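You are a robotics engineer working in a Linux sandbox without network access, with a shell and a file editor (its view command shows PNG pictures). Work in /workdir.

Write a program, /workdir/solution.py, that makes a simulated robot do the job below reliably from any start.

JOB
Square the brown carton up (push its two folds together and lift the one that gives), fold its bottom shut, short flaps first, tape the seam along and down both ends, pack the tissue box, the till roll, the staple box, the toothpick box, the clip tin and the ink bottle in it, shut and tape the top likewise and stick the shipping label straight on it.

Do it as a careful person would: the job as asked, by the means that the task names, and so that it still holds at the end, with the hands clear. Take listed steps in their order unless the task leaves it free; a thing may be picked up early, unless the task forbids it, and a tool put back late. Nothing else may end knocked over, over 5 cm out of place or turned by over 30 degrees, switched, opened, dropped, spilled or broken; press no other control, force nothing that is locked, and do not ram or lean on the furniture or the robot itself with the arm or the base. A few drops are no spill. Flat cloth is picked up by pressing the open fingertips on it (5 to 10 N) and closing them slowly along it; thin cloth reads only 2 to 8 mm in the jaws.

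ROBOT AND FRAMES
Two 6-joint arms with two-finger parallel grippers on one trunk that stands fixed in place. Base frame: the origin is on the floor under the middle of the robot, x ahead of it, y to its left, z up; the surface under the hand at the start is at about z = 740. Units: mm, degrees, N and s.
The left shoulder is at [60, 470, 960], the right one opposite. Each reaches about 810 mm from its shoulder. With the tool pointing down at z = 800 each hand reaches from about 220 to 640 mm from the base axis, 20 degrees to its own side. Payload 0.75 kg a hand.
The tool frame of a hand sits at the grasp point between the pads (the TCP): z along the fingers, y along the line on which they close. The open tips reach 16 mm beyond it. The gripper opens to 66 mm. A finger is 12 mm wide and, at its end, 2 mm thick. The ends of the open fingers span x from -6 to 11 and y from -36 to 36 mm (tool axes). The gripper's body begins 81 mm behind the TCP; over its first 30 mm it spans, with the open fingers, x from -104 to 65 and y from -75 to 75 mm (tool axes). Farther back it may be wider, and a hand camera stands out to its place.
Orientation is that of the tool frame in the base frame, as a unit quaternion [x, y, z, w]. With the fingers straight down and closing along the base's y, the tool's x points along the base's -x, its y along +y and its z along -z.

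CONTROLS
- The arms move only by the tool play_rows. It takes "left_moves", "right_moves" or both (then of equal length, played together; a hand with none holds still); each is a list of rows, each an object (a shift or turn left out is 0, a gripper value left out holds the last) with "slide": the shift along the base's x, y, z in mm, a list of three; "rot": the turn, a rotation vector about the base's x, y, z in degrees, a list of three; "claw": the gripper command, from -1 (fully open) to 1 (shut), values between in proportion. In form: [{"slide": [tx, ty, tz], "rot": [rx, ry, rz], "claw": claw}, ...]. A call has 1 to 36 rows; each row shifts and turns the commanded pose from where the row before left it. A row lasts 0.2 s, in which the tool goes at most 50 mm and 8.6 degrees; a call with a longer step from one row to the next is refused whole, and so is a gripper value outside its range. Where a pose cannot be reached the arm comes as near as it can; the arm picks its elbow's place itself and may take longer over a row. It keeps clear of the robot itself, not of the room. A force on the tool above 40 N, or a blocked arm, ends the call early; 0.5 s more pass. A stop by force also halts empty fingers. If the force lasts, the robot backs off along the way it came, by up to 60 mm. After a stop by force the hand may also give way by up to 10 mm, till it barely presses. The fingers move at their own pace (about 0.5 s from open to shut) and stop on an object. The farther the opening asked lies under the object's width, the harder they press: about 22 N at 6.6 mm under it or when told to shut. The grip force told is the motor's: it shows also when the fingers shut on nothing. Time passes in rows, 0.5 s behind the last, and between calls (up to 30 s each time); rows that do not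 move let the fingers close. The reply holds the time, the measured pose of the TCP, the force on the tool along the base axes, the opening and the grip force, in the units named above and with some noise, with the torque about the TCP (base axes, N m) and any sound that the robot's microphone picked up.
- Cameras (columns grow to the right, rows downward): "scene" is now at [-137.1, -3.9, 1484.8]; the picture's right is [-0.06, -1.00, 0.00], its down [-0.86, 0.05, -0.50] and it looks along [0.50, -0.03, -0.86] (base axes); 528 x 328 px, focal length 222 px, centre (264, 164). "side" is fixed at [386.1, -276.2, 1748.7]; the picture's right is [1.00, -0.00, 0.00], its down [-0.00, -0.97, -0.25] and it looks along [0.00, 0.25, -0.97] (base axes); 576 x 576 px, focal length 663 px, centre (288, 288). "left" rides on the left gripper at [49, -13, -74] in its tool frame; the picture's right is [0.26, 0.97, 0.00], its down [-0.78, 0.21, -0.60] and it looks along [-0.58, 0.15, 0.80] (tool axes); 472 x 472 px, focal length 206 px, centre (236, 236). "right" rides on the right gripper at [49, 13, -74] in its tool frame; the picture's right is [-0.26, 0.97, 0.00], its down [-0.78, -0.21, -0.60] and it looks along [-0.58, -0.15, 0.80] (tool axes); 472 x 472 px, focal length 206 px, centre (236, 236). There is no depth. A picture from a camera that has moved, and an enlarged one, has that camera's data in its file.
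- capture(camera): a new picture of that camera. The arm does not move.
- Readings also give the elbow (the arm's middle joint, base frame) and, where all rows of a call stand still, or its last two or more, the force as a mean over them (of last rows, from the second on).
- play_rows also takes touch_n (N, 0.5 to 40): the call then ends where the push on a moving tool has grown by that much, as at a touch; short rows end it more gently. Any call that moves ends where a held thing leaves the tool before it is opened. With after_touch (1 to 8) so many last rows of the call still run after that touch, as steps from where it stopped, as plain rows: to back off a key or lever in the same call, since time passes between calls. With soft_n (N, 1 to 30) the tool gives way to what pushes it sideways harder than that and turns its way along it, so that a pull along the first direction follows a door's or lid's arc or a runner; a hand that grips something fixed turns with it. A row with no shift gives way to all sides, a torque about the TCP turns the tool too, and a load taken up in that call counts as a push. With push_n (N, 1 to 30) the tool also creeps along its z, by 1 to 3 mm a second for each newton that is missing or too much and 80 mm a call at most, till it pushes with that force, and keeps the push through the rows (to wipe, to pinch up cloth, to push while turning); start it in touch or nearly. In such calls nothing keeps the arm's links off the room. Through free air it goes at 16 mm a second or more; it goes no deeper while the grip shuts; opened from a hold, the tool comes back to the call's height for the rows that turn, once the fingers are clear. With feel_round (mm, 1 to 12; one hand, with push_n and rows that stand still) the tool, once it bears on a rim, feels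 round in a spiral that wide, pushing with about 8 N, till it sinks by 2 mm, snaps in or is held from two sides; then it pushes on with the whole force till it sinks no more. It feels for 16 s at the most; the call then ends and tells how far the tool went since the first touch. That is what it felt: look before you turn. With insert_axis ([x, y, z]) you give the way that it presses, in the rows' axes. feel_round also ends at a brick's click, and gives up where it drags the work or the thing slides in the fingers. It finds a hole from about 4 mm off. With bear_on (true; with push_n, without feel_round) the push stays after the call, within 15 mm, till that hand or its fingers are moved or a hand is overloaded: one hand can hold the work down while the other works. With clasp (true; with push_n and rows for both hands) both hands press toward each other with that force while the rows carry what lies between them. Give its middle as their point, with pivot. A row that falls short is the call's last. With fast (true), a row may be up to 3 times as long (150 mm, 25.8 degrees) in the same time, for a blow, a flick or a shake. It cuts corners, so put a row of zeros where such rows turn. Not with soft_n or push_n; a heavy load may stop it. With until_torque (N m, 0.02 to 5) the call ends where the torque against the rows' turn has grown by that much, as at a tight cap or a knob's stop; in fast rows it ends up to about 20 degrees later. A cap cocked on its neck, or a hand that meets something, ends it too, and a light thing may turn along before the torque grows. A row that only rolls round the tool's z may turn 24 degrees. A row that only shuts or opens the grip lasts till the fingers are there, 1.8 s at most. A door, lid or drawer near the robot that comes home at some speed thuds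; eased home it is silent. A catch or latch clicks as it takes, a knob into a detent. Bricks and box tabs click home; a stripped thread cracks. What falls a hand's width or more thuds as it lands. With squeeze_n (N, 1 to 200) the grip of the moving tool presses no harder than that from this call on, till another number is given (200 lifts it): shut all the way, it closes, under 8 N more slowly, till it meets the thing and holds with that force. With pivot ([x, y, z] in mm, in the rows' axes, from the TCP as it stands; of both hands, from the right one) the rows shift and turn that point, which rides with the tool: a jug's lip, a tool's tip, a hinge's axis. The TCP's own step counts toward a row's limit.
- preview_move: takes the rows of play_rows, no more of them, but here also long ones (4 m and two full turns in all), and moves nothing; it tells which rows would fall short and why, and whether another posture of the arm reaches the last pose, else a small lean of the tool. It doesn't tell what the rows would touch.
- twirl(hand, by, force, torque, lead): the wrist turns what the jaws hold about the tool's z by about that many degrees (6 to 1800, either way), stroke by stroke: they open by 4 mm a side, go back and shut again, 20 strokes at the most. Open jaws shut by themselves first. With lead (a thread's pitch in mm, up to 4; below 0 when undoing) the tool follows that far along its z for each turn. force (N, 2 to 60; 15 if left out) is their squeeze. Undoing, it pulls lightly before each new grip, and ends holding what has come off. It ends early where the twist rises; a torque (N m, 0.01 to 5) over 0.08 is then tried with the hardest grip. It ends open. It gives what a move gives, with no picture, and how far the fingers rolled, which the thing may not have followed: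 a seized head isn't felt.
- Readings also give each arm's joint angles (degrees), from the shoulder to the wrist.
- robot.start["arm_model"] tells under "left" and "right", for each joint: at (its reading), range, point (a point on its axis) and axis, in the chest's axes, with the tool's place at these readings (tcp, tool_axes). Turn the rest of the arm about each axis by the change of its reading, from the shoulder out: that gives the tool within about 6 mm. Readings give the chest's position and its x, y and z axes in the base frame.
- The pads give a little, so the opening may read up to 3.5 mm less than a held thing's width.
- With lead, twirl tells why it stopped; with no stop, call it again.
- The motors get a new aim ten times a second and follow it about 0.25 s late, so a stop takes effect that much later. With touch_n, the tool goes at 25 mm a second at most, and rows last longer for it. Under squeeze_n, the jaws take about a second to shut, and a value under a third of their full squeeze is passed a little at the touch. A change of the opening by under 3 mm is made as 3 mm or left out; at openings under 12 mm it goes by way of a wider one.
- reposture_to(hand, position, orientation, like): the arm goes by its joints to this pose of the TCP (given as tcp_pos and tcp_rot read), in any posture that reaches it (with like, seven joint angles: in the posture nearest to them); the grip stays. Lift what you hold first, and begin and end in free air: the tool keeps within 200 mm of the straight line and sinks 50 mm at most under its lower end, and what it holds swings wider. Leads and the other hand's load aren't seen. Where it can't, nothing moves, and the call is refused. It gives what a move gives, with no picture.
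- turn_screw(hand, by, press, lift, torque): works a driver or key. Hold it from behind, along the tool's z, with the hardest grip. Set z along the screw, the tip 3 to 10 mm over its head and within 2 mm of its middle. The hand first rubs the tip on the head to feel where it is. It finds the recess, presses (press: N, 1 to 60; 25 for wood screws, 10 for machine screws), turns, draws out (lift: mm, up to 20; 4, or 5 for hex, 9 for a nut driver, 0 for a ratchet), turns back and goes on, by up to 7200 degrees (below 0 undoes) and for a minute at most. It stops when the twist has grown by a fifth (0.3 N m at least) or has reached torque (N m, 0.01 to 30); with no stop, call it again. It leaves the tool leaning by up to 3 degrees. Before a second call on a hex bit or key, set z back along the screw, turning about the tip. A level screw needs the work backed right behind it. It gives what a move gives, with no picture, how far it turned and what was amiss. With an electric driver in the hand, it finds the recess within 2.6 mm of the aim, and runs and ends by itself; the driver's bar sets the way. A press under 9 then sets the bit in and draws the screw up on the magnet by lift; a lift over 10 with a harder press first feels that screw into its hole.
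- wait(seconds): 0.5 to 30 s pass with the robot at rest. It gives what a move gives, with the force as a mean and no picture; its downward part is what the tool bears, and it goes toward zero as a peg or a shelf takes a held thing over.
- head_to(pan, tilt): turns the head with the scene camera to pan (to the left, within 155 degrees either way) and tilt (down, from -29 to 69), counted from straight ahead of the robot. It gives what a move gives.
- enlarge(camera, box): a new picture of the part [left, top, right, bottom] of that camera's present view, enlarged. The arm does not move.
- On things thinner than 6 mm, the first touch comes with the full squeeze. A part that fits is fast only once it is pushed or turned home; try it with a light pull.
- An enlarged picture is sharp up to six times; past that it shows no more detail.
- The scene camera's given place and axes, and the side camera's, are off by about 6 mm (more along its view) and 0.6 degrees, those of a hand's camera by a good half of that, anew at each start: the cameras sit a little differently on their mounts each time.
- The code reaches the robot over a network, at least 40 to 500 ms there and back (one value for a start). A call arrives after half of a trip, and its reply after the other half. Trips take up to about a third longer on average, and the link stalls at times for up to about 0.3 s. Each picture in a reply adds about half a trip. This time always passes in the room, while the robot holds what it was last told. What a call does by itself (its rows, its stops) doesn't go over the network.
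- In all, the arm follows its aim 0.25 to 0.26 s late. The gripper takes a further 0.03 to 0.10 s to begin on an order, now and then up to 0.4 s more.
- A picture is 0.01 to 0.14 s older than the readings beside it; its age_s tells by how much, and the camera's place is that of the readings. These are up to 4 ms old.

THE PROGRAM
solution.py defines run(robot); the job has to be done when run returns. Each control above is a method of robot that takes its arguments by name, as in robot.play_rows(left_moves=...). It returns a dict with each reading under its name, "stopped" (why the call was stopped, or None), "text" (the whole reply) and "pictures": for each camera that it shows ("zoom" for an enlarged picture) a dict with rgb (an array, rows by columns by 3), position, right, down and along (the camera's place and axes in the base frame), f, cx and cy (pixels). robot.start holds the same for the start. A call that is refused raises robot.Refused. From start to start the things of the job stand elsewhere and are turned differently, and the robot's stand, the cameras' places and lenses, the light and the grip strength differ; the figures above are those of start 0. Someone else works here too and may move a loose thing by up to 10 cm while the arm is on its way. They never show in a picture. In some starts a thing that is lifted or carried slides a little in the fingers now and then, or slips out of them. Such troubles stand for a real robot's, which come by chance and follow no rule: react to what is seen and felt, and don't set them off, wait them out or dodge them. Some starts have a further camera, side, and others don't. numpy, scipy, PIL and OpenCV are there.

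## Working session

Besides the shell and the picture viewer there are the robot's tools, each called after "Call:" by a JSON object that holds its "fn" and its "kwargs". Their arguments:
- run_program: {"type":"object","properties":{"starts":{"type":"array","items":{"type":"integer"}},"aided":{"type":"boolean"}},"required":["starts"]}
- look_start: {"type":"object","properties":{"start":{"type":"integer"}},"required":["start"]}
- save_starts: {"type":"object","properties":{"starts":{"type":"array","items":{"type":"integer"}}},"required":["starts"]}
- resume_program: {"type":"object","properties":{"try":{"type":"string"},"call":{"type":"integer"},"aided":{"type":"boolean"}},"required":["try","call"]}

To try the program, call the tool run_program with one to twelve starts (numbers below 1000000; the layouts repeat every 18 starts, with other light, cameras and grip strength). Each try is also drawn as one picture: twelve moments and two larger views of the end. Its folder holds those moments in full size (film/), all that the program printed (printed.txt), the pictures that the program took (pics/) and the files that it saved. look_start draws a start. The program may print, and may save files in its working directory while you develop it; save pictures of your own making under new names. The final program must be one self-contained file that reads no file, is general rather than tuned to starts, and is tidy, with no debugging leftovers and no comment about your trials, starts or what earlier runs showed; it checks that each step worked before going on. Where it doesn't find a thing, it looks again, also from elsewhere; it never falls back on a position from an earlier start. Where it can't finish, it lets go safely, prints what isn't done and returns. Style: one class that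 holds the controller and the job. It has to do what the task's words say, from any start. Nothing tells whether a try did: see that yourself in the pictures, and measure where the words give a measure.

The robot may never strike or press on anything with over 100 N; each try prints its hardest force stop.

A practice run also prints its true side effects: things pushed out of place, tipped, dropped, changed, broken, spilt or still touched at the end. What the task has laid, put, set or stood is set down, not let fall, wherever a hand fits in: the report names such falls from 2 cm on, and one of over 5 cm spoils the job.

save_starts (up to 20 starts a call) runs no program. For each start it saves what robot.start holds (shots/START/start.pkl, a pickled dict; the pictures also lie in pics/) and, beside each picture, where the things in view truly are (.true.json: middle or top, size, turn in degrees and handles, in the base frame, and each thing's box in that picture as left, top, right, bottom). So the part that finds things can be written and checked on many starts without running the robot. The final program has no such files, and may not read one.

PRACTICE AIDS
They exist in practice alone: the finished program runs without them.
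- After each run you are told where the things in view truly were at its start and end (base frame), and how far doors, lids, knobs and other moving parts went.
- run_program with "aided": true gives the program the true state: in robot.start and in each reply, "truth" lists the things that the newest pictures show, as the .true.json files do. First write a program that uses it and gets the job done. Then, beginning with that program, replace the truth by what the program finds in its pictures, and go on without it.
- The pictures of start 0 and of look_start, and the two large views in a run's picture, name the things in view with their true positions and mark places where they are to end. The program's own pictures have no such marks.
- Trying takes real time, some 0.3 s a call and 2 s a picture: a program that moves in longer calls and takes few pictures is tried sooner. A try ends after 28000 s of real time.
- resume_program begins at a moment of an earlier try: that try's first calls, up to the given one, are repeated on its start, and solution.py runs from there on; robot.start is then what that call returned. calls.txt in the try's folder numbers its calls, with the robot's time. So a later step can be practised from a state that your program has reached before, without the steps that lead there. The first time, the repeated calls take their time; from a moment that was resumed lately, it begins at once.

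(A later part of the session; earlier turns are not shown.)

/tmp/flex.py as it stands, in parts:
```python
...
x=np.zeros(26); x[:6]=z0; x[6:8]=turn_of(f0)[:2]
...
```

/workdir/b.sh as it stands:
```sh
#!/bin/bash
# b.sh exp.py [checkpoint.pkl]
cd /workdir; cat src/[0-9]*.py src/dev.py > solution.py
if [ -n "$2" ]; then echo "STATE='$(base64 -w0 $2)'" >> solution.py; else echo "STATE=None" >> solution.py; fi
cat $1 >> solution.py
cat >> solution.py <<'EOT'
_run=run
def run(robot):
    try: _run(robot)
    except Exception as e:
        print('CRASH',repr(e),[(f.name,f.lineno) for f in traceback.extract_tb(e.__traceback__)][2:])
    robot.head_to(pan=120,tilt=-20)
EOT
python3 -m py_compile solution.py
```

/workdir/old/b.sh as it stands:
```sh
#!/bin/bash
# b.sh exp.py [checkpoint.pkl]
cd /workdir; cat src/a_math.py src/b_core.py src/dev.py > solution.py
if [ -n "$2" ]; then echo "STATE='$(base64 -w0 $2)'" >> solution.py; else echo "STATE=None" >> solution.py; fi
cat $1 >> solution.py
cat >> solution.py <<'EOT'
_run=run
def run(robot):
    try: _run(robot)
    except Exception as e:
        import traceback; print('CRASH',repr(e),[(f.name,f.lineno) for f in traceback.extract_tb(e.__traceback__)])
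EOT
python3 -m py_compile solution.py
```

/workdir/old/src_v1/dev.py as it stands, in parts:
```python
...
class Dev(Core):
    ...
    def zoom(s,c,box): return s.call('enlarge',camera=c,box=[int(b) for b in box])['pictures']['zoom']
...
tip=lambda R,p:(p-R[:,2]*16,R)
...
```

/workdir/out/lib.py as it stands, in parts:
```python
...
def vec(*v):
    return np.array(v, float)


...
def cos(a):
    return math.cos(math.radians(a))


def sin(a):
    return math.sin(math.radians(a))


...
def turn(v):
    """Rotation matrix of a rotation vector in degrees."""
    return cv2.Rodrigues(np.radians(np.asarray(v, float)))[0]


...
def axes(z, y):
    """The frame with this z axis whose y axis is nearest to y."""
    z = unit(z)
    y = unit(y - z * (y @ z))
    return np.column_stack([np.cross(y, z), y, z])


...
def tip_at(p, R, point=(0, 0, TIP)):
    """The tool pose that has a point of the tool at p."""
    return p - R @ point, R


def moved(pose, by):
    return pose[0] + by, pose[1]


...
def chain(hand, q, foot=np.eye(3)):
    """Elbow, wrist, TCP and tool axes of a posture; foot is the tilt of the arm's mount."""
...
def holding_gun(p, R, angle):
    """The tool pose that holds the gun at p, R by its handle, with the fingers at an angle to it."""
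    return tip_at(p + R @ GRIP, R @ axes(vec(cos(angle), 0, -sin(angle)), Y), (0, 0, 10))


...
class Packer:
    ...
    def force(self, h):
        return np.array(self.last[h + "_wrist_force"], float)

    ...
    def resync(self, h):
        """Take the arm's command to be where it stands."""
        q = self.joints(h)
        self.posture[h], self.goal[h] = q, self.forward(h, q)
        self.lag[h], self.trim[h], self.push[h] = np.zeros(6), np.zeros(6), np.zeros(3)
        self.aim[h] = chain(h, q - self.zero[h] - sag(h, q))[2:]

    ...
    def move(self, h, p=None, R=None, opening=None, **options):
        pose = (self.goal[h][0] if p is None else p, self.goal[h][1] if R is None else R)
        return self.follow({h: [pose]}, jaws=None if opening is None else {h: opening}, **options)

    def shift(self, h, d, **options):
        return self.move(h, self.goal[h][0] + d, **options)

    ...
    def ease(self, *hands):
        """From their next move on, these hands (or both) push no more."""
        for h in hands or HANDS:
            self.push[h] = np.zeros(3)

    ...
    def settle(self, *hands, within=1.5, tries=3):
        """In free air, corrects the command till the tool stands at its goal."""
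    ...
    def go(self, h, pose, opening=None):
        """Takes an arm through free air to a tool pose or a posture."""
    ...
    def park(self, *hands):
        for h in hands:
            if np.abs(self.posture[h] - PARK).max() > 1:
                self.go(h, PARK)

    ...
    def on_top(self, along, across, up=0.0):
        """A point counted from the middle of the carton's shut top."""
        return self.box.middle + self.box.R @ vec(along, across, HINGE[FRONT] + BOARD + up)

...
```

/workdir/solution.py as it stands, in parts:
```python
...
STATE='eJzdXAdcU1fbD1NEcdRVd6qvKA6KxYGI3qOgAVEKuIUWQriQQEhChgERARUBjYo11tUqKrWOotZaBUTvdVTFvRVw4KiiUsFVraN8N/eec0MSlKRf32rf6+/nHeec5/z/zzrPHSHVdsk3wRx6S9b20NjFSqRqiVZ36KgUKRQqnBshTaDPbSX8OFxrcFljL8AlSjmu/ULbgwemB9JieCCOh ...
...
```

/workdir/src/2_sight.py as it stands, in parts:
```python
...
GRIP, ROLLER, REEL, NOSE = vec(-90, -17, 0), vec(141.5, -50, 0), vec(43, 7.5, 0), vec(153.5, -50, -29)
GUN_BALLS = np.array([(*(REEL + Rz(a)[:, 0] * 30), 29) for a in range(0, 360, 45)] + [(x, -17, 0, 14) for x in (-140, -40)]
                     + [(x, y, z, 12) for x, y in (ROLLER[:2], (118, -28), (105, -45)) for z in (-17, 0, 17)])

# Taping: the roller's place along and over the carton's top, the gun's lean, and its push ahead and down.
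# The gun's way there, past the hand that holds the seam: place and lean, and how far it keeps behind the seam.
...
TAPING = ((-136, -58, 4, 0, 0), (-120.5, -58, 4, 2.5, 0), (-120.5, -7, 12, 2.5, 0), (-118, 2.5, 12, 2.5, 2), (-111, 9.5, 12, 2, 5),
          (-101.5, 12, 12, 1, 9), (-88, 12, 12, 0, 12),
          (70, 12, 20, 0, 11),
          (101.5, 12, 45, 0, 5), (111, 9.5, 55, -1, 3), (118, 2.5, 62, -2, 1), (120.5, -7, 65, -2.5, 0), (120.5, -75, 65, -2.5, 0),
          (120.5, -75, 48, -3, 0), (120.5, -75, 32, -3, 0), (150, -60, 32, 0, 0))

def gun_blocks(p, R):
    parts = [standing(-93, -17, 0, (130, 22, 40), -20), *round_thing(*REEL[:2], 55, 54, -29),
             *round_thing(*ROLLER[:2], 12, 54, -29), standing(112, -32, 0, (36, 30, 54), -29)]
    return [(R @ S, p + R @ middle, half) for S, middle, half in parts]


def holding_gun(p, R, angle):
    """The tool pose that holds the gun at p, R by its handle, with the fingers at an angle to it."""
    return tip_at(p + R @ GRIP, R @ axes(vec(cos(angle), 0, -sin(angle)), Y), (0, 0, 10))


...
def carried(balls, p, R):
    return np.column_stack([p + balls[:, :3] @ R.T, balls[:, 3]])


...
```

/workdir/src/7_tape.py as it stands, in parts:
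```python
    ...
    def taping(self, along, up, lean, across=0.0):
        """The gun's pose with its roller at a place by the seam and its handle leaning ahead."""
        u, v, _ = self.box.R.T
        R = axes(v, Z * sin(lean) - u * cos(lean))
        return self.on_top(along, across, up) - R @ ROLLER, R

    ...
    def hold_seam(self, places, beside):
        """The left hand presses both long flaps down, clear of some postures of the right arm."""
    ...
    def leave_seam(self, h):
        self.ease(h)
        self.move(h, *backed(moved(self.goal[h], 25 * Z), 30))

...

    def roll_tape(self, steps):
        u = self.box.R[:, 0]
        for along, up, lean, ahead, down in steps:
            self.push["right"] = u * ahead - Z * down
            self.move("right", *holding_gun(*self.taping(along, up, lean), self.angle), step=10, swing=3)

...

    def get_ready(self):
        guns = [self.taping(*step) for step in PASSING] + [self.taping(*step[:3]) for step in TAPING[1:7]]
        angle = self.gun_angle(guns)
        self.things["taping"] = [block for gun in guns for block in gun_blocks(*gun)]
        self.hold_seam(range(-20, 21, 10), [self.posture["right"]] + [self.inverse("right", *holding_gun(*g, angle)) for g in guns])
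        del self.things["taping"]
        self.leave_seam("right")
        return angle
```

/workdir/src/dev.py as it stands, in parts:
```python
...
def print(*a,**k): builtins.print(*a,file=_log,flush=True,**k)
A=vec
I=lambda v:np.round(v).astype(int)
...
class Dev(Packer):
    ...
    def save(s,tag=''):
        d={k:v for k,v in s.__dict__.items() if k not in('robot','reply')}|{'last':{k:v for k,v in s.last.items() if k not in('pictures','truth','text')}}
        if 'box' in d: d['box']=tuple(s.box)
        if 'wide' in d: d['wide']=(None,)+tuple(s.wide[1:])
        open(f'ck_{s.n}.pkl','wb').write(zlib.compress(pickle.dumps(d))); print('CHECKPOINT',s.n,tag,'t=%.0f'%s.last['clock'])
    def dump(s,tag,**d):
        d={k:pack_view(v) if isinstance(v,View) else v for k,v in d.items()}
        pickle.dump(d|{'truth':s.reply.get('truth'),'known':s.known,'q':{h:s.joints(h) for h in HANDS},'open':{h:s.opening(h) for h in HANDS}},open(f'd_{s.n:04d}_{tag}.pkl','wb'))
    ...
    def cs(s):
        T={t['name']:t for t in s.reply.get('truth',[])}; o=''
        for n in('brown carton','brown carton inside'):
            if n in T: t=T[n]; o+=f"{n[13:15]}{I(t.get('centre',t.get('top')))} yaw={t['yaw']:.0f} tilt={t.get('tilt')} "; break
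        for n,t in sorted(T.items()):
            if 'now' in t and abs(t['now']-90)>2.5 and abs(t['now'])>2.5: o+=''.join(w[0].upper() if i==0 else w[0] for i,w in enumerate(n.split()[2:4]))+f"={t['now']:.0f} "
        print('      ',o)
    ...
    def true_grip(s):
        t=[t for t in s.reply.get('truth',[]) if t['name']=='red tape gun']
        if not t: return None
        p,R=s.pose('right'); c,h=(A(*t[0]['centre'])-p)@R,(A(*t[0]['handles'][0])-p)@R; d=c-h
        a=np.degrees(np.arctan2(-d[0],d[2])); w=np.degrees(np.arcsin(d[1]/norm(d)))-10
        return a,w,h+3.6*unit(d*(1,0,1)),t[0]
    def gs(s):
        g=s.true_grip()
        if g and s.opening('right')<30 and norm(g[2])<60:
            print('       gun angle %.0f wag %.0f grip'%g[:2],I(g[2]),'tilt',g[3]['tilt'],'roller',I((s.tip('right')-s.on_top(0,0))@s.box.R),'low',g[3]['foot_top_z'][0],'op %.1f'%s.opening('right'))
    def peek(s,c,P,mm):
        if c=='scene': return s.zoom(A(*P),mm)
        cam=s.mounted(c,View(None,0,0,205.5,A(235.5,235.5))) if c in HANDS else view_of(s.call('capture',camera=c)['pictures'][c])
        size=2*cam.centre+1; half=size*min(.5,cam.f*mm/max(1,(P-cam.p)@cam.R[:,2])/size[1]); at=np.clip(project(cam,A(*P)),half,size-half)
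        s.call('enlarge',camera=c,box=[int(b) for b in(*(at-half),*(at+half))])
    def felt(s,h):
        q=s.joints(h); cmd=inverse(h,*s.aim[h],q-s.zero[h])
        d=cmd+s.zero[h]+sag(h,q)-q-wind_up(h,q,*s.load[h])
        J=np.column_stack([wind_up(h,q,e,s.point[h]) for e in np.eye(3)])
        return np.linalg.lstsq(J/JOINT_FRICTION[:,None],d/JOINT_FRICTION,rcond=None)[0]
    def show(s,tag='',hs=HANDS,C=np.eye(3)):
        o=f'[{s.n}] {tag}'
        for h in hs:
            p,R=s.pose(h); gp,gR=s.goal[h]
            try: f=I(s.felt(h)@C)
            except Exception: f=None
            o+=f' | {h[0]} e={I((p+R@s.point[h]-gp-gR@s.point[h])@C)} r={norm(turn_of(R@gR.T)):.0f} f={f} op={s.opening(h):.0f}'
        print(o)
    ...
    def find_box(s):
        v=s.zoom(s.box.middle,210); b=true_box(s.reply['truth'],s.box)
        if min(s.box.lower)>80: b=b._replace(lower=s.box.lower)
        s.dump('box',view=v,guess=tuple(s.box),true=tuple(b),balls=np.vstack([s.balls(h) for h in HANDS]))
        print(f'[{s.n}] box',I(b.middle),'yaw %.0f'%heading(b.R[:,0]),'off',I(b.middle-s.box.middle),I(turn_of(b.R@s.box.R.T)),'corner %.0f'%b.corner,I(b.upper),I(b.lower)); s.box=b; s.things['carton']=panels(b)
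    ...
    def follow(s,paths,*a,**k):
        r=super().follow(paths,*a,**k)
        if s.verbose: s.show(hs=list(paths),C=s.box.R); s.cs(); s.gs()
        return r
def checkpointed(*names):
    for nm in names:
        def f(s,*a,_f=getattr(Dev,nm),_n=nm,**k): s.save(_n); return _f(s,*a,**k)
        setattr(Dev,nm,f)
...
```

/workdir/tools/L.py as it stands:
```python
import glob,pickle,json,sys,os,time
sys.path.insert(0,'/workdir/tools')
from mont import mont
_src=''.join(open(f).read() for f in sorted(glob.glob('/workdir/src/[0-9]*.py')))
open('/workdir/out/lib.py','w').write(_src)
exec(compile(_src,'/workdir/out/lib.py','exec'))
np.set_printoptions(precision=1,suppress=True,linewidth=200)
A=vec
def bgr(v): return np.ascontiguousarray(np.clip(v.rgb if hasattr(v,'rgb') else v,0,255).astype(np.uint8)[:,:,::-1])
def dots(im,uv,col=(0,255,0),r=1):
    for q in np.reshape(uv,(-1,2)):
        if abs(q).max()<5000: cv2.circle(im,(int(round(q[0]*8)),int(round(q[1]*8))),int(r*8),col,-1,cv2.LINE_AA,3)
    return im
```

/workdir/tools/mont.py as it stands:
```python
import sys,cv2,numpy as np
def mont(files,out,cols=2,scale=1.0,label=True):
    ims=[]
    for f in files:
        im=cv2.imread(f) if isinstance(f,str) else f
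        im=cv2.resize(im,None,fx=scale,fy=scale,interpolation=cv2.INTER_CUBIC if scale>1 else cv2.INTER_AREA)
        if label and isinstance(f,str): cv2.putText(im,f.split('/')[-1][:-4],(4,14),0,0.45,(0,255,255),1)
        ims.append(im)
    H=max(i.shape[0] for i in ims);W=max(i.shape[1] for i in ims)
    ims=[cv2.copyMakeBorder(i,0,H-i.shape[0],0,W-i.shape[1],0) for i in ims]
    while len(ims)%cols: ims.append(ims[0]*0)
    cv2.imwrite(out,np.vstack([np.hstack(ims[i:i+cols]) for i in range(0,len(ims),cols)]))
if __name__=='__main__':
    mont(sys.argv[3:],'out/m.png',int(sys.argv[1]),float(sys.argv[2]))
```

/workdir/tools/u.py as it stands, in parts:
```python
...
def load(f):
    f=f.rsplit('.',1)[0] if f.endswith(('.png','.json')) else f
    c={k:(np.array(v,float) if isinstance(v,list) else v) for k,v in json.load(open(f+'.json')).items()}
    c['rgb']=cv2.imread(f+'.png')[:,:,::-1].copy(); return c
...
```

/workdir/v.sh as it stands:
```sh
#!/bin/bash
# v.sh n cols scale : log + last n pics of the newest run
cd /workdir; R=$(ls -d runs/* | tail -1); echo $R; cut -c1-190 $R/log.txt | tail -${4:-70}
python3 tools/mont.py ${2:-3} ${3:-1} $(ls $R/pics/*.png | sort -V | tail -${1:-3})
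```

```bash
cd /workdir && cat > /tmp/flex3.py <<'E'
exec(open('/tmp/flex.py').read().split('def res')[0])
N=len(D)
def res(x,mode,full=False):
    o=[]; S=x[26:].reshape(N,3)
    for d,t,s in zip(D,T,S):
        dq=x[:6]+('c' in mode)*x[14:20]*t+('b' in mode)*x[20:26]*np.tanh(t/W)
        p,R=chain(h,d['q']+dq,turn([*x[6:8],0]))[2:]
        a,Am=holding_gun(np.zeros(3),np.eye(3),-43+s[0]); G=R@turn(x[11:14])@Am.T; c=p+R@x[8:11]-G@(a-A(s[1],0,s[2]))
        tr=d['t']; o.append(np.r_[c-tr['centre'],c+G@A(-93.5,-16.7,0)-tr['handles'][0],np.degrees(np.arccos(G[2,2]))-tr['tilt']])
    o=np.array(o)
    return o if full else np.r_[o.ravel(),x[:26]/10,S[0],(np.diff(S,axis=0)*(.5,.7,2)).ravel()]
for mode,W in (('',.05),('c',.05),('b',.05),('cb',.05)):
    f=least_squares(res,np.zeros(26+3*N),args=(mode,),max_nfev=6); x=f.x; print(mode,W,res(x,mode,1).std(0)); print('  zero',x[:6],'foot',x[6:8],'grip',x[8:14],'\n  c',x[14:20],'b',x[20:26])
print(np.round(x[26:].reshape(N,3).T).astype(int))
E
time python3 /tmp/flex3.py
```

```text
 0.05 [1.66 1.3  1.81 0.77 1.1  1.82 0.87]
  zero [ 0.66  0.06 -0.27 -1.74  0.37 -0.11] foot [-0.21  0.26] grip [12.45 -0.19  8.18 -0.19 -2.19  0.08] 
  c [ 0. -0.  0.  0. -0.  0.] b [ 0.  0.  0. -0.  0. -0.]
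c 0.05 [1.58 1.21 1.76 0.75 1.07 1.76 0.85]
  zero [ 0.67  0.28 -0.2  -1.74  0.54 -0.09] foot [-0.23  0.37] grip [12.44 -0.27  7.41 -0.17 -2.21  0.04] 
  c [-0.   -0.02 -0.02 -0.12 -0.22 -0.31] b [-0.  0. -0. -0. -0.  0.]
b 0.05 [1.64 1.28 1.78 0.76 1.06 1.78 0.85]
  zero [ 0.67  0.19 -0.13 -1.74  0.44 -0.18] foot [-0.2   0.31] grip [12.41 -0.23  7.83 -0.26 -2.26 -0.01] 
  c [ 0. -0. -0.  0. -0. -0.] b [-0.   -0.11 -0.13 -0.06 -0.08 -0.29]
cb 0.05 [1.55 1.21 1.75 0.74 1.04 1.75 0.84]
  zero [ 0.67  0.35 -0.15 -1.75  0.55 -0.11] foot [-0.22  0.38] grip [12.4  -0.24  7.37 -0.22 -2.26  0.01] 
  c [ 0.   -0.02 -0.01 -0.05 -0.26  0.14] b [ 0.   -0.08 -0.15 -0.07  0.05 -0.16]
[[-2 -2 -3 -3 -2 -3 -3 -2 -2 -2 -1 -1 -1 -1 -1 -1 -1  1  0  0  1  1  1  0  0  0  0  0  5  5  4  2  2  2  2  2  1  2  2  2  1  1  1  1  1]
 [-4 -5 -3 -3 -3 -3 -3 -3 -3 -3 -1 -1 -1 -1  0 -1 -1  1  1  1  0  1  1  1  1  1  1  1  1  2  2  2  2  1  1  1  1  1  1  2  5  6  6  5  5]
 [-1 -1 -1 -1 -1 -1 -1 -1 -1 -1 -1  0  0  0  0 -1 -1  0  0  0  0  0  0  0  0  0  0  0  1  1  1  1  1  1  1  1  0  0  0  0  0  0  0  0  0]]
real	0m17.242s
user	0m18.935s
sys	0m0.176s
```

```bash
cd /workdir && for d in runs/05[3-9]* runs/060*; do echo $d $(grep -m1 -E '^\[[0-9]+\] flat' $d/log.txt); done; ls runs/*/d_*_cal.pkl | wc -l; ls runs/*/d_*_cal.pkl | tr '\n' ' '; ls tools; python3 - <<'E'
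import pickle,zlib,numpy as np
np.set_printoptions(precision=2,suppress=True)
d=pickle.loads(zlib.decompress(open('/workdir/runs/069_start10/ck_226.pkl','rb').read()))
from scipy.spatial.transform import Rotation as R
print(d['zero'],{h:np.degrees(R.from_matrix(f).as_rotvec()) for h,f in d['foot'].items()},d['mount'])
E
```

```text
runs/053_start9
runs/054_start9
runs/055_start1 [49] flat [ 485. -79. -111.] off [ 5.1 -1.7 0.8]
runs/055_start7 [49] flat [ 503. -136. -98.] off [ 1.8 -3.5 -0.7]
runs/056_start7 [49] flat [ 503. -136. -98.] off [ 1.8 -3.5 -0.7]
runs/057_start7
runs/058_start2 [49] flat [ 441. -155. -102.] off [-0.4 -5.8 -0.2]
runs/058_start6 [52] flat [ 451. -121. -82.] off [1.4 3.1 0.6]
runs/059_start2 [49] flat [ 441. -155. -102.] off [-0.4 -5.8 -0.2]
runs/060_start10 [50] flat [ 479.5 -127.9 -101.1] off [-3.4 5.3 0.7]
runs/060_start8 [50] flat [ 490.8 -125.1 -93.7] off [-1.3 1. 0.4]
9
runs/050_start13/d_0046_cal.pkl runs/051_start0/d_0049_cal.pkl runs/051_start11/d_0046_cal.pkl runs/051_start16/d_0047_cal.pkl runs/051_start3/d_0046_cal.pkl runs/051_start4/d_0046_cal.pkl runs/051_start5/d_0046_cal.pkl runs/051_start9/d_0046_cal.pkl runs/052_start9/d_0046_cal.pkl L.py
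cal1.py
cal2.py
cal3.py
cal4.py
k.py
kin.py
lay.py
mont.py
ov.py
top.py
u.py
{'left': array([-0.73,  0.1 , -0.02,  3.12, -1.54, -2.26]), 'right': array([-0.25,  0.07,  0.1 , -1.78, -0.03,  0.42])} {'left': array([-0.32, -0.14,  0.  ]), 'right': array([0.43, 0.1 , 0.  ])} {'scene': array([-3.34,  0.1 ,  0.44, -0.06,  0.16, -0.62]), 'left': array([ 43.77, -12.69, -68.82, -31.5 , -24.11,  72.56]), 'right': array([ 50.68,  11.08, -73.81, -25.84, -33.65, 100.86])}
```

```bash
cd /workdir
python3 - <<'E'
import re
s=open('src/2_sight.py').read()
a=s.index('# Taping: the roller'); b=s.index('def gun_blocks')
s=s[:a]+'''# The gun's way past the hand that holds the seam: the roller's place along and over the carton's top, the gun's
# lean, and how far it keeps behind the seam. Taping: the roller's place, the gun's lean, and its push ahead and down.
PASSING = ((140, 60, 14, 45), (30, 50, 14, 45), (-50, 42, 14, 45), (-138, 30, 14, 25), (-142, -10, 10, 10), (-138, -60, 4, 0))
UP_THE_END = ((-120.5, -60, 4, 2.5, 0), (-120.5, -30, 8, 2.5, 0), (-120.5, -6, 12, 2.5, 0))
ONTO_THE_SEAM = ((-103, 12, 12, 0.5, 3), (-96, 12, 12, 0, 7), (-91, 12, 12, 0, 11))
ALONG_THE_SEAM = ((-60, 12, 13, 0, 11), (-20, 12, 14, 0, 11), (25, 12, 16, 0, 9), (70, 12, 20, 0, 8))
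DOWN_THE_END = ((92, 12, 42, 0, 6), (104, 12, 50, 0, 3), (114, 10.5, 56, -1, 2), (119, 6, 62, -2, 1), (120.5, -7, 65, -2.5, 0),
                (120.5, -40, 65, -2.5, 0), (120.5, -72, 65, -2.5, 0))


'''+s[b:]
s=s.replace('''def holding_gun(p, R, angle):
    """The tool pose that holds the gun at p, R by its handle, with the fingers at an angle to it."""
    return tip_at(p + R @ GRIP, R @ axes(vec(cos(angle), 0, -sin(angle)), Y), (0, 0, 10))''','''def holding_gun(p, R, angle, back=0.0, high=0.0):
    """The tool pose that holds the gun at p, R by its handle, with the fingers at an angle to it."""
    return tip_at(p + R @ (GRIP + (-back, 0, 7 + high)), R @ axes(vec(cos(angle), 0, -sin(angle)), Y), (0, 0, 3))''')
open('src/2_sight.py','w').write(s)
s=open('src/7_tape.py').read()
a=s.index('    def roll_tape'); b=s.index('    def get_ready')
s=s[:a]+'''    def carry_gun(self, grasp):
        p, R = holding_gun(np.zeros(3), np.eye(3), *grasp)
        self.held["right"], self.point["right"] = carried(GUN_BALLS, -p @ R, R.T), (ROLLER - p) @ R
        self.load["right"], self.grasp = (4 * Z, (vec(20, 0, 0) - p) @ R), grasp

    def roll(self, along, up, lean, ahead, down):
        """Rolls the gun to a place and steers it back to its track; tells how far it is off, in the carton's axes."""
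        push = vec(ahead, 0, -down)
        self.push["right"] = self.box.R @ push
        pose = holding_gun(*self.taping(along, up, lean), *self.grasp)
        self.move("right", *moved(pose, self.box.R @ (self.felt + self.steer)), step=10, swing=3)
        off = (self.tip("right") - self.on_top(along, 0, up)) @ self.box.R - self.felt
        self.steer = np.clip(self.steer - 0.6 * off * (push == 0), -15, 15)
        return off

    def start_tape(self):
        """Rolls the tape up the left end and onto the seam, feeling for the wall and its upper edge."""
        way = [holding_gun(*self.taping(*step), *self.grasp) for step in PASSING]
        self.go("right", way[0])
        self.settle("right", within=2)
        self.follow({"right": way[1:4]}, step=18)
        self.settle("right", within=2)
        self.follow({"right": way[4:]}, step=18)
        self.settle("right", within=1)
        self.felt, self.steer = np.zeros(3), np.zeros(3)
        for step in UP_THE_END:
            self.felt[0] += self.roll(*step)[0]
        along, _, *rest = UP_THE_END[-1]
        for up in range(-2, 30, 3):
            off = self.roll(along, up, *rest)
            if off[0] > 4:
                break
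        self.felt[2] = up + off[2] - 10
        for step in ONTO_THE_SEAM:
            self.felt[2] += self.roll(*step)[2]

    def tape_seam(self):
        self.start_tape()
        self.ease("left")
        self.follow({"left": [moved(self.goal["left"], self.box.R @ by) for by in ((0, -15, 45), (0, -100, 45), (-220, -100, 45))]})
        for step in ALONG_THE_SEAM:
            self.felt[2] += self.roll(*step)[2]
        self.hold_seam((-70,), [self.posture["right"]])
        self.end_tape()

    def end_tape(self):
        for step in DOWN_THE_END:
            self.felt += self.roll(*step) * (step[4] == 0, 0, step[3] == 0)
        for lean in (55, 46, 39, 32, 25):
            self.roll(120.5, -72, lean, -3, 0)
            if "snap" in str(self.last.get("heard")):
                break
        self.ease("right")
        self.shift("right", self.box.R @ (35, 0, 10))

'''+s[b:]
s=s.replace('[self.taping(*step[:3]) for step in TAPING[1:7]]','[self.taping(*step[:3]) for step in UP_THE_END + ONTO_THE_SEAM]')
open('src/7_tape.py','w').write(s)
s=open('src/dev.py').read()
s=s.replace("def felt(s,h)","def feltf(s,h)").replace("s.felt(h)","s.feltf(h)")
s=s.replace("    def peek(","""    def find_grasp(s):
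        v=s.zoom(s.pose('right')[0]-Z*100,170); a,w,h,t=s.true_grip(); Am=holding_gun(np.zeros(3),np.eye(3),a)[1]; d=Am@(h-A(0,0,3))
        g=A(a,d[0],-d[2]-7); s.dump('held',view=v,guess=s.__dict__.get('grasp'),true=g,tool=s.pose('right')); print('grasp',g,'y %.0f'%d[1]); s.carry_gun(g)
    def roll(s,*a):
        o=super().roll(*a); print(f'[{s.n}] roll',a,'off',I(o),'felt',I(s.felt),'steer',I(s.steer),'f',I(s.feltf('right')@s.box.R)); return o
    def peek(""")
open('src/dev.py','w').write(s)
E
cat > e.py <<'E'
checkpointed('end_tape')
def after(name,f):
    g=getattr(Dev,name)
    def w(s,*a,**k): r=g(s,*a,**k); f(s); return r
    setattr(Dev,name,w)
def look(s): s.zoom(s.on_top(0,0),170); s.cs(); s.gs()
after('start_tape',lambda s:(look(s),s.save())); after('hold_seam',look); after('end_tape',look)
def run(robot):
    b=Dev(robot,STATE); h='right'
    b.zero[h]=A(.66,.06,-.27,-1.74,.37,-.11); b.foot[h]=turn([-.21,.26,0]); aim=b.aim[h]; b.resync(h); b.aim[h]=aim
    b.find_grasp(); b.shift(h,Z*40)
    b.tape_seam(); b.leave_seam('left'); b.park('left'); b.find_box(); b.save()
E
./b.sh e.py runs/069_start10/ck_226.pkl
```

```text
(no output)
```

Call:
{"fn": "resume_program", "kwargs": {"try": "069_start10", "call": 226, "aided": true}}

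```text
start 10: the program ran to its end; ended at 520 s after 48 calls; force stops 4, the hardest at 64 N; side effects: tc tool was pushed out of place; tc carton is still touched; tc gun is still touched; picture: runs/072_start10/film.png
truly, at the start (base frame, mm): tissue box middle [453.0, 236.0, 768.0], turned 7.0 degrees; brown carton inside top [436.0, -119.0, 823.0], turned -101.0 degrees; till roll middle [473.0, 81.0, 776.0], turned -83.0 degrees; staple box middle [357.0, 224.0, 761.0], turned 7.0 degrees; toothpick box middle [377.0, 69.0, 763.0], turned 7.0 degrees; clip tin middle [367.0, 146.0, 762.0], turned -83.0 degrees; ink bottle middle [463.0, 159.0, 779.0], turned -83.0 degrees; shipping label middle [577.0, 173.0, 823.0], turned -83.0 degrees; brown carton left bottom flap middle [399.0, -86.0, 748.0], turned to 0.0 degrees (shut 90.0, open 0.0); brown carton front bottom flap middle [390.0, -110.0, 742.0], turned to 0.0 degrees (shut 90.0, open 0.0); goods board middle [498.0, 163.0, 744.0], turned -83.0 degrees; brown carton left wall middle [485.0, -103.0, 748.0], turned to 2.0 degrees (shut 90.0, open 0.0); brown carton back bottom flap middle [359.0, -267.0, 751.0], turned to 0.0 degrees (shut 90.0, open 0.0); brown carton back wall middle [449.0, -285.0, 751.0], turned to 178.0 degrees (shut 90.0, open 0.0); label feeder middle [603.0, 176.0, 785.0], turned -83.0 degrees; brown carton left top flap middle [570.0, -120.0, 748.0], turned to 0.0 degrees (shut 90.0, open 0.0)
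truly, at the end (base frame, mm): brown carton middle [176.0, -464.0, 867.0], turned -91.0 degrees; tissue box middle [453.0, 238.0, 768.0], turned 7.0 degrees; brown carton inside top [257.0, -466.0, 914.0], turned -91.0 degrees; till roll middle [472.0, 83.0, 776.0], turned -83.0 degrees; staple box middle [357.0, 227.0, 761.0], turned 7.0 degrees; toothpick box middle [375.0, 72.0, 763.0], turned 7.0 degrees; clip tin middle [366.0, 150.0, 762.0], turned -83.0 degrees; ink bottle middle [462.0, 161.0, 779.0], turned -83.0 degrees; shipping label middle [577.0, 174.0, 823.0], turned -83.0 degrees; brown carton back bottom flap middle [305.0, -473.0, 946.0], turned to 53.0 degrees (shut 90.0, open 0.0); brown carton left bottom flap middle [256.0, -403.0, 917.0], turned to 88.7 degrees (shut 90.0, open 0.0); red tape gun middle [358.0, -322.0, 901.0], turned 75.0 degrees; brown carton back wall middle [340.0, -473.0, 872.0], turned to 92.4 degrees (shut 90.0, open 0.0); brown carton left wall middle [260.0, -362.0, 869.0], turned to 87.6 degrees (shut 90.0, open 0.0); brown carton front bottom flap middle [204.0, -465.0, 946.0], turned to 47.7 degrees (shut 90.0, open 0.0); brown carton right bottom flap middle [257.0, -535.0, 917.0], turned to 88.8 degrees (shut 90.0, open 0.0)
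truly, parts that move: brown carton left bottom flap turns from 90 (shut) to 0 (open) degrees: 0 at the start, 0 to 90 on the way, 88.7 at the end; brown carton front bottom flap turns from 90 (shut) to 0 (open) degrees: 0 at the start, 0 to 90.2 on the way, 47.7 at the end; brown carton left wall turns from 90 (shut) to 0 (open) degrees: 2 at the start, 2 to 89.8 on the way, 87.6 at the end; brown carton back bottom flap turns from 90 (shut) to 0 (open) degrees: 0 at the start, 0 to 90.3 on the way, 53 at the end; brown carton back wall turns from 90 (shut) to 0 (open) degrees: 178 at the start, 88.8 to 178 on the way, 92.4 at the end; brown carton left top flap turns from 90 (shut) to 0 (open) degrees: 0 at the start, 0 to 1 on the way, 1 at the end; brown carton right bottom flap turns from 90 (shut) to 0 (open) degrees: 90 at the start, 87.2 to 90 on the way, 88.8 at the end; brown carton right wall turns from 90 (shut) to 0 (open) degrees: 91.2 at the start, 89.8 to 91.2 on the way, 89.8 at the end
```

```bash
cd /workdir && ./v.sh 4 2 1
```

```text
runs/072_start10
grasp [-43.5   9.7  -7.5] y 1
[237] roll (-120.5, -60, 4, 2.5, 0) off [ 6  3 -4] felt [0 0 0] steer [ 0 -2  2] f [ 2  1 -3]
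[238] roll (-120.5, -30, 8, 2.5, 0) off [ 3 -4 -2] felt [6 0 0] steer [0 0 3] f [ 1  2 -6]
[239] roll (-120.5, -6, 12, 2.5, 0) off [ 1 -2  1] felt [9 0 0] steer [0 1 3] f [ 1  2 -6]
   [240] HEARD rip
[240] roll (-120.5, -2, 12, 2.5, 0) off [ 2 -1 -2] felt [9 0 0] steer [0 2 4] f [ 2  0 -4]
   [241] HEARD rip
[241] roll (-120.5, 1, 12, 2.5, 0) off [8 3 3] felt [9 0 0] steer [0 0 2] f [ 1  1 -4]
[242] roll (-103, 12, 12, 0.5, 3) off [-9 -9 -3] felt [ 9  0 -6] steer [0 5 2] f [ 1  1 -5]
[243] roll (-96, 12, 12, 0, 7) off [-14 -12   0] felt [ 9  0 -9] steer [ 9 13  2] f [  0   2 -11]
   [244] HEARD rip
[244] roll (-91, 12, 12, 0, 11) off [-11 -24 -21] felt [ 9  0 -9] steer [15 15  2] f [ 2  3 -9]
       [ 291 -170  871] yaw=-97 tilt=90 
       gun angle -41 wag 7 grip [ 7  1 12] tilt 91 roller [-93 -24 -18] low 893.0 op 22.6
CHECKPOINT 245  t=465
   [246] HEARD rip
[247] roll (-60, 12, 13, 0, 11) off [ 19 -11 -24] felt [  9   0 -30] steer [ 3 15  2] f [-1  2 -4]
[248] roll (-20, 12, 14, 0, 11) off [  3 -11 -20] felt [  9   0 -54] steer [ 2 15  2] f [ 0  2 -7]
[249] roll (25, 12, 16, 0, 9) off [  3  -4 -15] felt [  9   0 -73] steer [ 0 15  2] f [ 0  3 -8]
[250] roll (70, 12, 20, 0, 8) off [ 2  2 -9] felt [  9   0 -89] steer [-2 14  2] f [-1  3 -8]
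       [ 198 -350  867] yaw=-103 tilt=88 Bb=53 Fb=51 Lb=87 
       gun angle -41 wag 2 grip [ 8  1 14] tilt 89 roller [ 81   1 -86] low 821.0 op 21.7
CHECKPOINT 256 end_tape t=487
[257] roll (92, 12, 42, 0, 6) off [ 10   7 -13] felt [  9   0 -98] steer [-8 10  2] f [ 5 -3  4]
[258] roll (104, 12, 50, 0, 3) off [-11   8   3] felt [   9    0 -110] steer [-1  5  2] f [ 6 -2  3]
[259] roll (114, 10.5, 56, -1, 2) off [-10   6  10] felt [   9    0 -107] steer [-1  1  2] f [ 7 -3  2]
[260] roll (119, 6, 62, -2, 1) off [-19   4  25] felt [   9    0 -107] steer [-1 -1  2] f [ 8 -3  0]
   [261] STOP stopped in row 3 (right hand): the force on the tool passed its limit at 58 N (the readings are from after the
[261] roll (120.5, -7, 65, -2.5, 0) off [-23   3  44] felt [   9    0 -107] steer [ -1  -3 -15] f [ 0  0 -2]
   [262] STOP stopped in row 4 (right hand): the force on the tool passed its limit at 58 N (the readings are from after the
[262] roll (120.5, -40, 65, -2.5, 0) off [-1 17 84] felt [ -14    0 -107] steer [ -1 -13 -15] f [ 0  0 -2]
   [263] STOP stopped in row 4 (right hand): the force on the tool passed its limit at 63 N (the readings are from after the
[263] roll (120.5, -72, 65, -2.5, 0) off [ -1  24 125] felt [ -15    0 -107] steer [ -1 -15 -15] f [ 0  0 -2]
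   [264] STOP stopped in row 4 (right hand): the force on the tool passed its limit at 64 N (the readings are from after the
[264] roll (120.5, -72, 55, -3, 0) off [  3  34 120] felt [ -15    0 -107] steer [ -1 -15 -15] f [ 0  0 -2]
[265] roll (120.5, -72, 46, -3, 0) off [-23  25  40] felt [ -15    0 -107] steer [ -1 -15 -15] f [-10   6 -16]
[266] roll (120.5, -72, 39, -3, 0) off [-27  -1  17] felt [ -15    0 -107] steer [ -1 -14 -15] f [-17  12 -24]
[267] roll (120.5, -72, 32, -3, 0) off [-33 -10   8] felt [ -15    0 -107] steer [ -1  -8 -15] f [-6  2 -6]
[268] roll (120.5, -72, 25, -3, 0) off [-41  -4   7] felt [ -15    0 -107] steer [ -1  -6 -15] f [  6 -10   5]
       [ 176 -464  867] yaw=-91 tilt=88 Bb=53 Fb=48 
       gun angle -41 wag 2 grip [ 9  0 13] tilt 87 roller [ 129    2 -171] low 735.0 op 21.7
[273] box [ 258 -469  869] yaw -91 off [-115 -291   -2] [ 0 -2  6] corner 88 [48 89 53 89] [0 0 0 0]
CHECKPOINT 273  t=516
```

View /workdir/out/m.png

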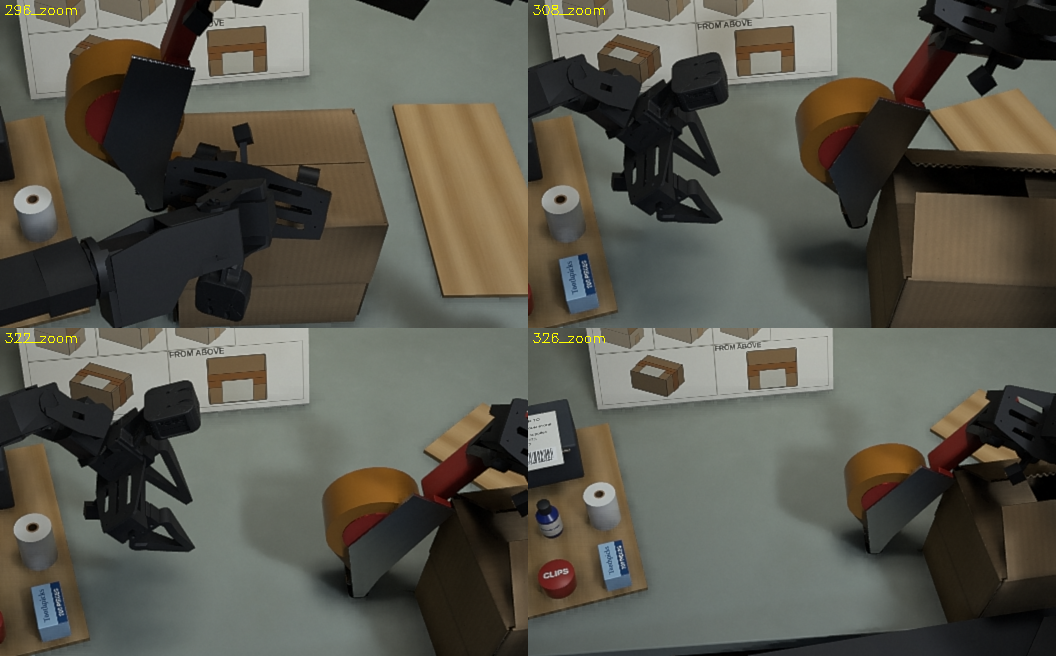

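```bash
cd /workdir && grep -l -i "rip\b" runs/*/log.txt; grep -i -h -E "heard|rip\b" runs/04[4-9]*/log.txt | cut -c1-150 | head -20; ls runs/04[4-9]*/pics/*.png | wc -l; python3 - <<'E'
import cv2
a=cv2.imread('/workdir/runs/072_start10/pics/296_zoom.png')[20:260,40:300]
b=cv2.imread('/workdir/runs/072_start10/pics/308_zoom.png')[40:280,220:480]
c=cv2.imread('/workdir/runs/070_start10/pics/306_zoom.png')[20:260,240:500]
import numpy as np
cv2.imwrite('/workdir/out/m.png',cv2.resize(np.hstack([a,b,c]),None,fx=1.9,fy=1.9,interpolation=cv2.INTER_CUBIC))
E
```

```text
runs/069_start10/log.txt
runs/070_start10/log.txt
runs/072_start10/log.txt
['heard: snap']
   HEARD snap
32
```

View /workdir/out/m.png

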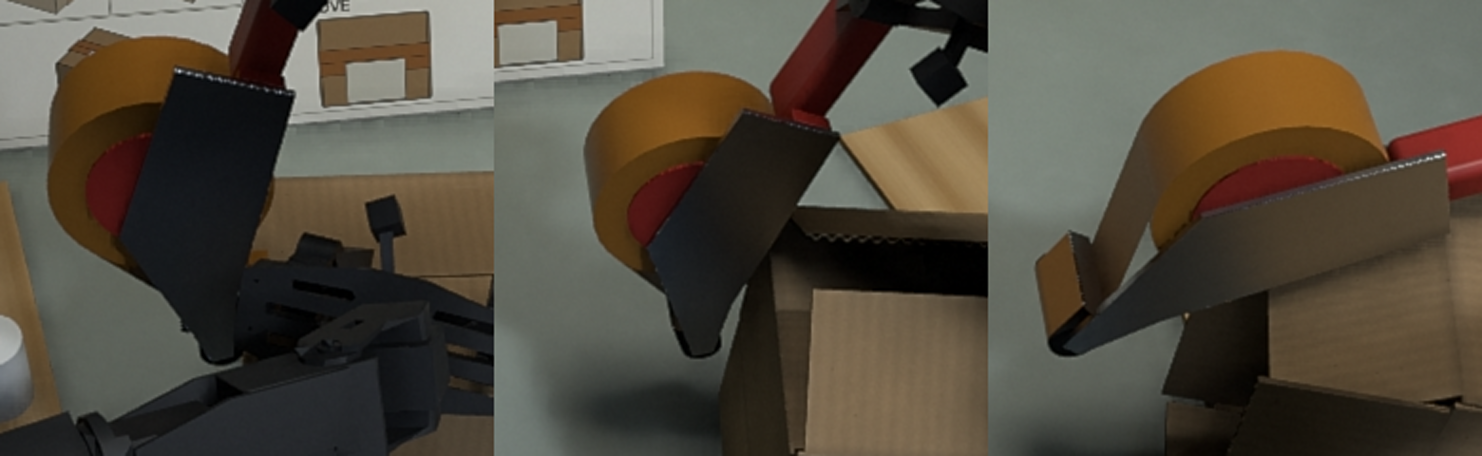

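```bash
cd /workdir; ls runs/072_start10/film; sed -n 234,247p runs/072_start10/calls.txt | tr '\n' ';'; python3 -c "
import cv2,glob
print([cv2.imread(f).shape for f in sorted(glob.glob('runs/072_start10/film/*'))][:2])"; python3 tools/mont.py 2 1 $(ls runs/072_start10/film/* | sed -n '4p;5p')
```

```text
00_438s.png
01_438s.png
02_461s.png
03_461s.png
04_461s.png
05_486s.png
06_486s.png
07_512s.png
08_512s.png
09_512s.png
10_520s.png
11_520s.png
234 452.7 s play_rows;235 453.7 s play_rows;236 454.7 s play_rows;237 455.9 s play_rows;238 457.7 s play_rows;239 459.3 s play_rows;240 460.3 s play_rows;241 461.3 s play_rows;242 462.5 s play_rows;243 463.5 s play_rows;244 464.8 s play_rows;245 465.1 s enlarge;246 469.1 s play_rows;247 470.9 s play_rows;[(400, 640, 3), (400, 640, 3)]
```

View /workdir/out/m.png

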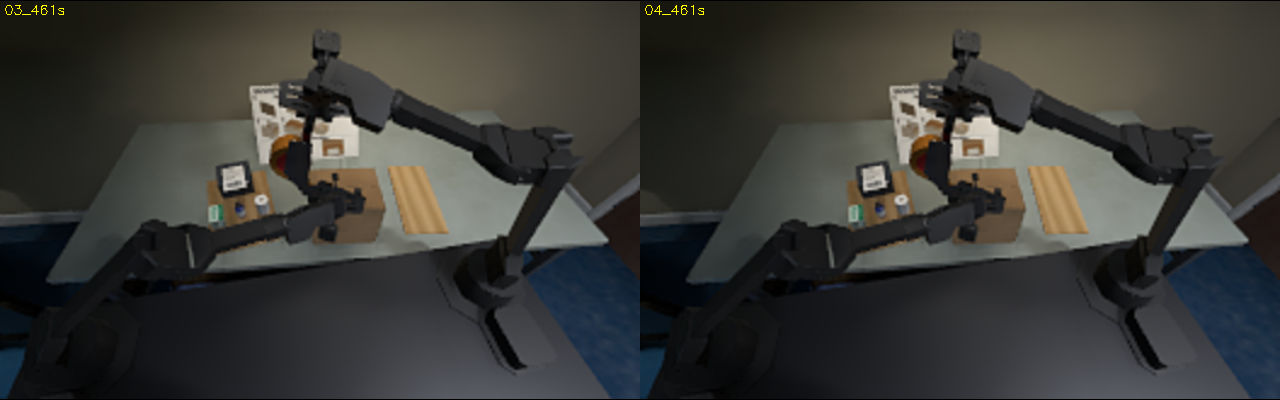

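```bash
cd /workdir && cat > e.py <<'E'
def look(s,tag): s.zoom(s.on_top(-120,0,10),110); print(tag,end=''); s.gs()
def run(robot):
    b=Dev(robot,STATE); h='right'
    b.zero[h]=A(.66,.06,-.27,-1.74,.37,-.11); b.foot[h]=turn([-.21,.26,0]); aim=b.aim[h]; b.resync(h); b.aim[h]=aim
    b.find_grasp(); b.shift(h,Z*40)
    way = [holding_gun(*b.taping(*step), *b.grasp) for step in PASSING]
    b.go(h, way[0]); b.settle(h, within=2); b.follow({h: way[1:4]}, step=18); b.settle(h, within=2); b.follow({h: way[4:]}, step=18); b.settle(h, within=1)
    b.felt, b.steer = np.zeros(3), np.zeros(3); b.save(); look(b,'free')
    for F,lean in ((2.5,0),(4,0),(5.5,0)):
        b.felt[:]=0
        b.roll(-135,-60,lean,0,0)
        for up in (-60,-60,-45,-25): b.felt[0]+=min(6,b.roll(-120.5,up,lean,F,0)[0])
        look(b,f'F={F}'); print(b.posture[h],b.force(h)); b.felt[:]=0
        b.roll(-160,-20,14,0,0); look(b,'away'); b.cs()
E
./b.sh e.py runs/069_start10/ck_226.pkl
```

```text
(no output)
```

Call:
{"fn": "resume_program", "kwargs": {"try": "069_start10", "call": 226, "aided": true}}

```text
start 10: the program ran to its end; ended at 486 s after 36 calls; force stops 0; side effects: tc carton back bottom is still touched; tc carton front bottom is still touched; tc gun is still touched; picture: runs/073_start10/film.png
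truly, at the start (base frame, mm): tissue box middle [453.0, 236.0, 768.0], turned 7.0 degrees; brown carton inside top [436.0, -119.0, 823.0], turned -101.0 degrees; till roll middle [473.0, 81.0, 776.0], turned -83.0 degrees; staple box middle [357.0, 224.0, 761.0], turned 7.0 degrees; toothpick box middle [377.0, 69.0, 763.0], turned 7.0 degrees; clip tin middle [367.0, 146.0, 762.0], turned -83.0 degrees; ink bottle middle [463.0, 159.0, 779.0], turned -83.0 degrees; shipping label middle [577.0, 173.0, 823.0], turned -83.0 degrees; brown carton left bottom flap middle [399.0, -86.0, 748.0], turned to 0.0 degrees (shut 90.0, open 0.0); brown carton front bottom flap middle [390.0, -110.0, 742.0], turned to 0.0 degrees (shut 90.0, open 0.0); goods board middle [498.0, 163.0, 744.0], turned -83.0 degrees; brown carton left wall middle [485.0, -103.0, 748.0], turned to 2.0 degrees (shut 90.0, open 0.0); brown carton back bottom flap middle [359.0, -267.0, 751.0], turned to 0.0 degrees (shut 90.0, open 0.0); brown carton back wall middle [449.0, -285.0, 751.0], turned to 178.0 degrees (shut 90.0, open 0.0); label feeder middle [603.0, 176.0, 785.0], turned -83.0 degrees; brown carton left top flap middle [570.0, -120.0, 748.0], turned to 0.0 degrees (shut 90.0, open 0.0)
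truly, at the end (base frame, mm): brown carton middle [291.0, -170.0, 871.0], turned -97.0 degrees; tissue box middle [453.0, 238.0, 768.0], turned 7.0 degrees; brown carton inside top [373.0, -181.0, 916.0], turned -97.0 degrees; till roll middle [472.0, 83.0, 776.0], turned -83.0 degrees; staple box middle [357.0, 227.0, 761.0], turned 7.0 degrees; toothpick box middle [375.0, 72.0, 763.0], turned 7.0 degrees; clip tin middle [366.0, 150.0, 762.0], turned -83.0 degrees; ink bottle middle [462.0, 161.0, 779.0], turned -83.0 degrees; shipping label middle [577.0, 174.0, 823.0], turned -83.0 degrees; brown carton front bottom flap middle [332.0, -175.0, 922.0], turned to 90.0 degrees (shut 90.0, open 0.0); brown carton back bottom flap middle [414.0, -182.0, 922.0], turned to 90.3 degrees (shut 90.0, open 0.0); brown carton left bottom flap middle [382.0, -113.0, 918.0], turned to 90.0 degrees (shut 90.0, open 0.0); brown carton right bottom flap middle [364.0, -244.0, 918.0], turned to 90.0 degrees (shut 90.0, open 0.0); brown carton back wall middle [454.0, -187.0, 871.0], turned to 88.8 degrees (shut 90.0, open 0.0); brown carton left wall middle [386.0, -73.0, 871.0], turned to 91.2 degrees (shut 90.0, open 0.0); brown carton right wall middle [359.0, -285.0, 871.0], turned to 91.2 degrees (shut 90.0, open 0.0)
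truly, parts that move: brown carton left bottom flap turns from 90 (shut) to 0 (open) degrees: 0 at the start, 0 to 90 on the way, 90 at the end; brown carton front bottom flap turns from 90 (shut) to 0 (open) degrees: 0 at the start, 0 to 90.2 on the way, 90 at the end; brown carton left wall turns from 90 (shut) to 0 (open) degrees: 2 at the start, 2 to 91.2 on the way, 91.2 at the end; brown carton back bottom flap turns from 90 (shut) to 0 (open) degrees: 0 at the start, 0 to 90.3 on the way, 90.3 at the end; brown carton back wall turns from 90 (shut) to 0 (open) degrees: 178 at the start, 88.8 to 178 on the way, 88.8 at the end; brown carton left top flap turns from 90 (shut) to 0 (open) degrees: 0 at the start, 0 to 0 on the way, 0 at the end; brown carton right bottom flap turns from 90 (shut) to 0 (open) degrees: 90 at the start, 90 to 90 on the way, 90 at the end; brown carton right wall turns from 90 (shut) to 0 (open) degrees: 91.2 at the start, 91.2 to 91.2 on the way, 91.2 at the end
```

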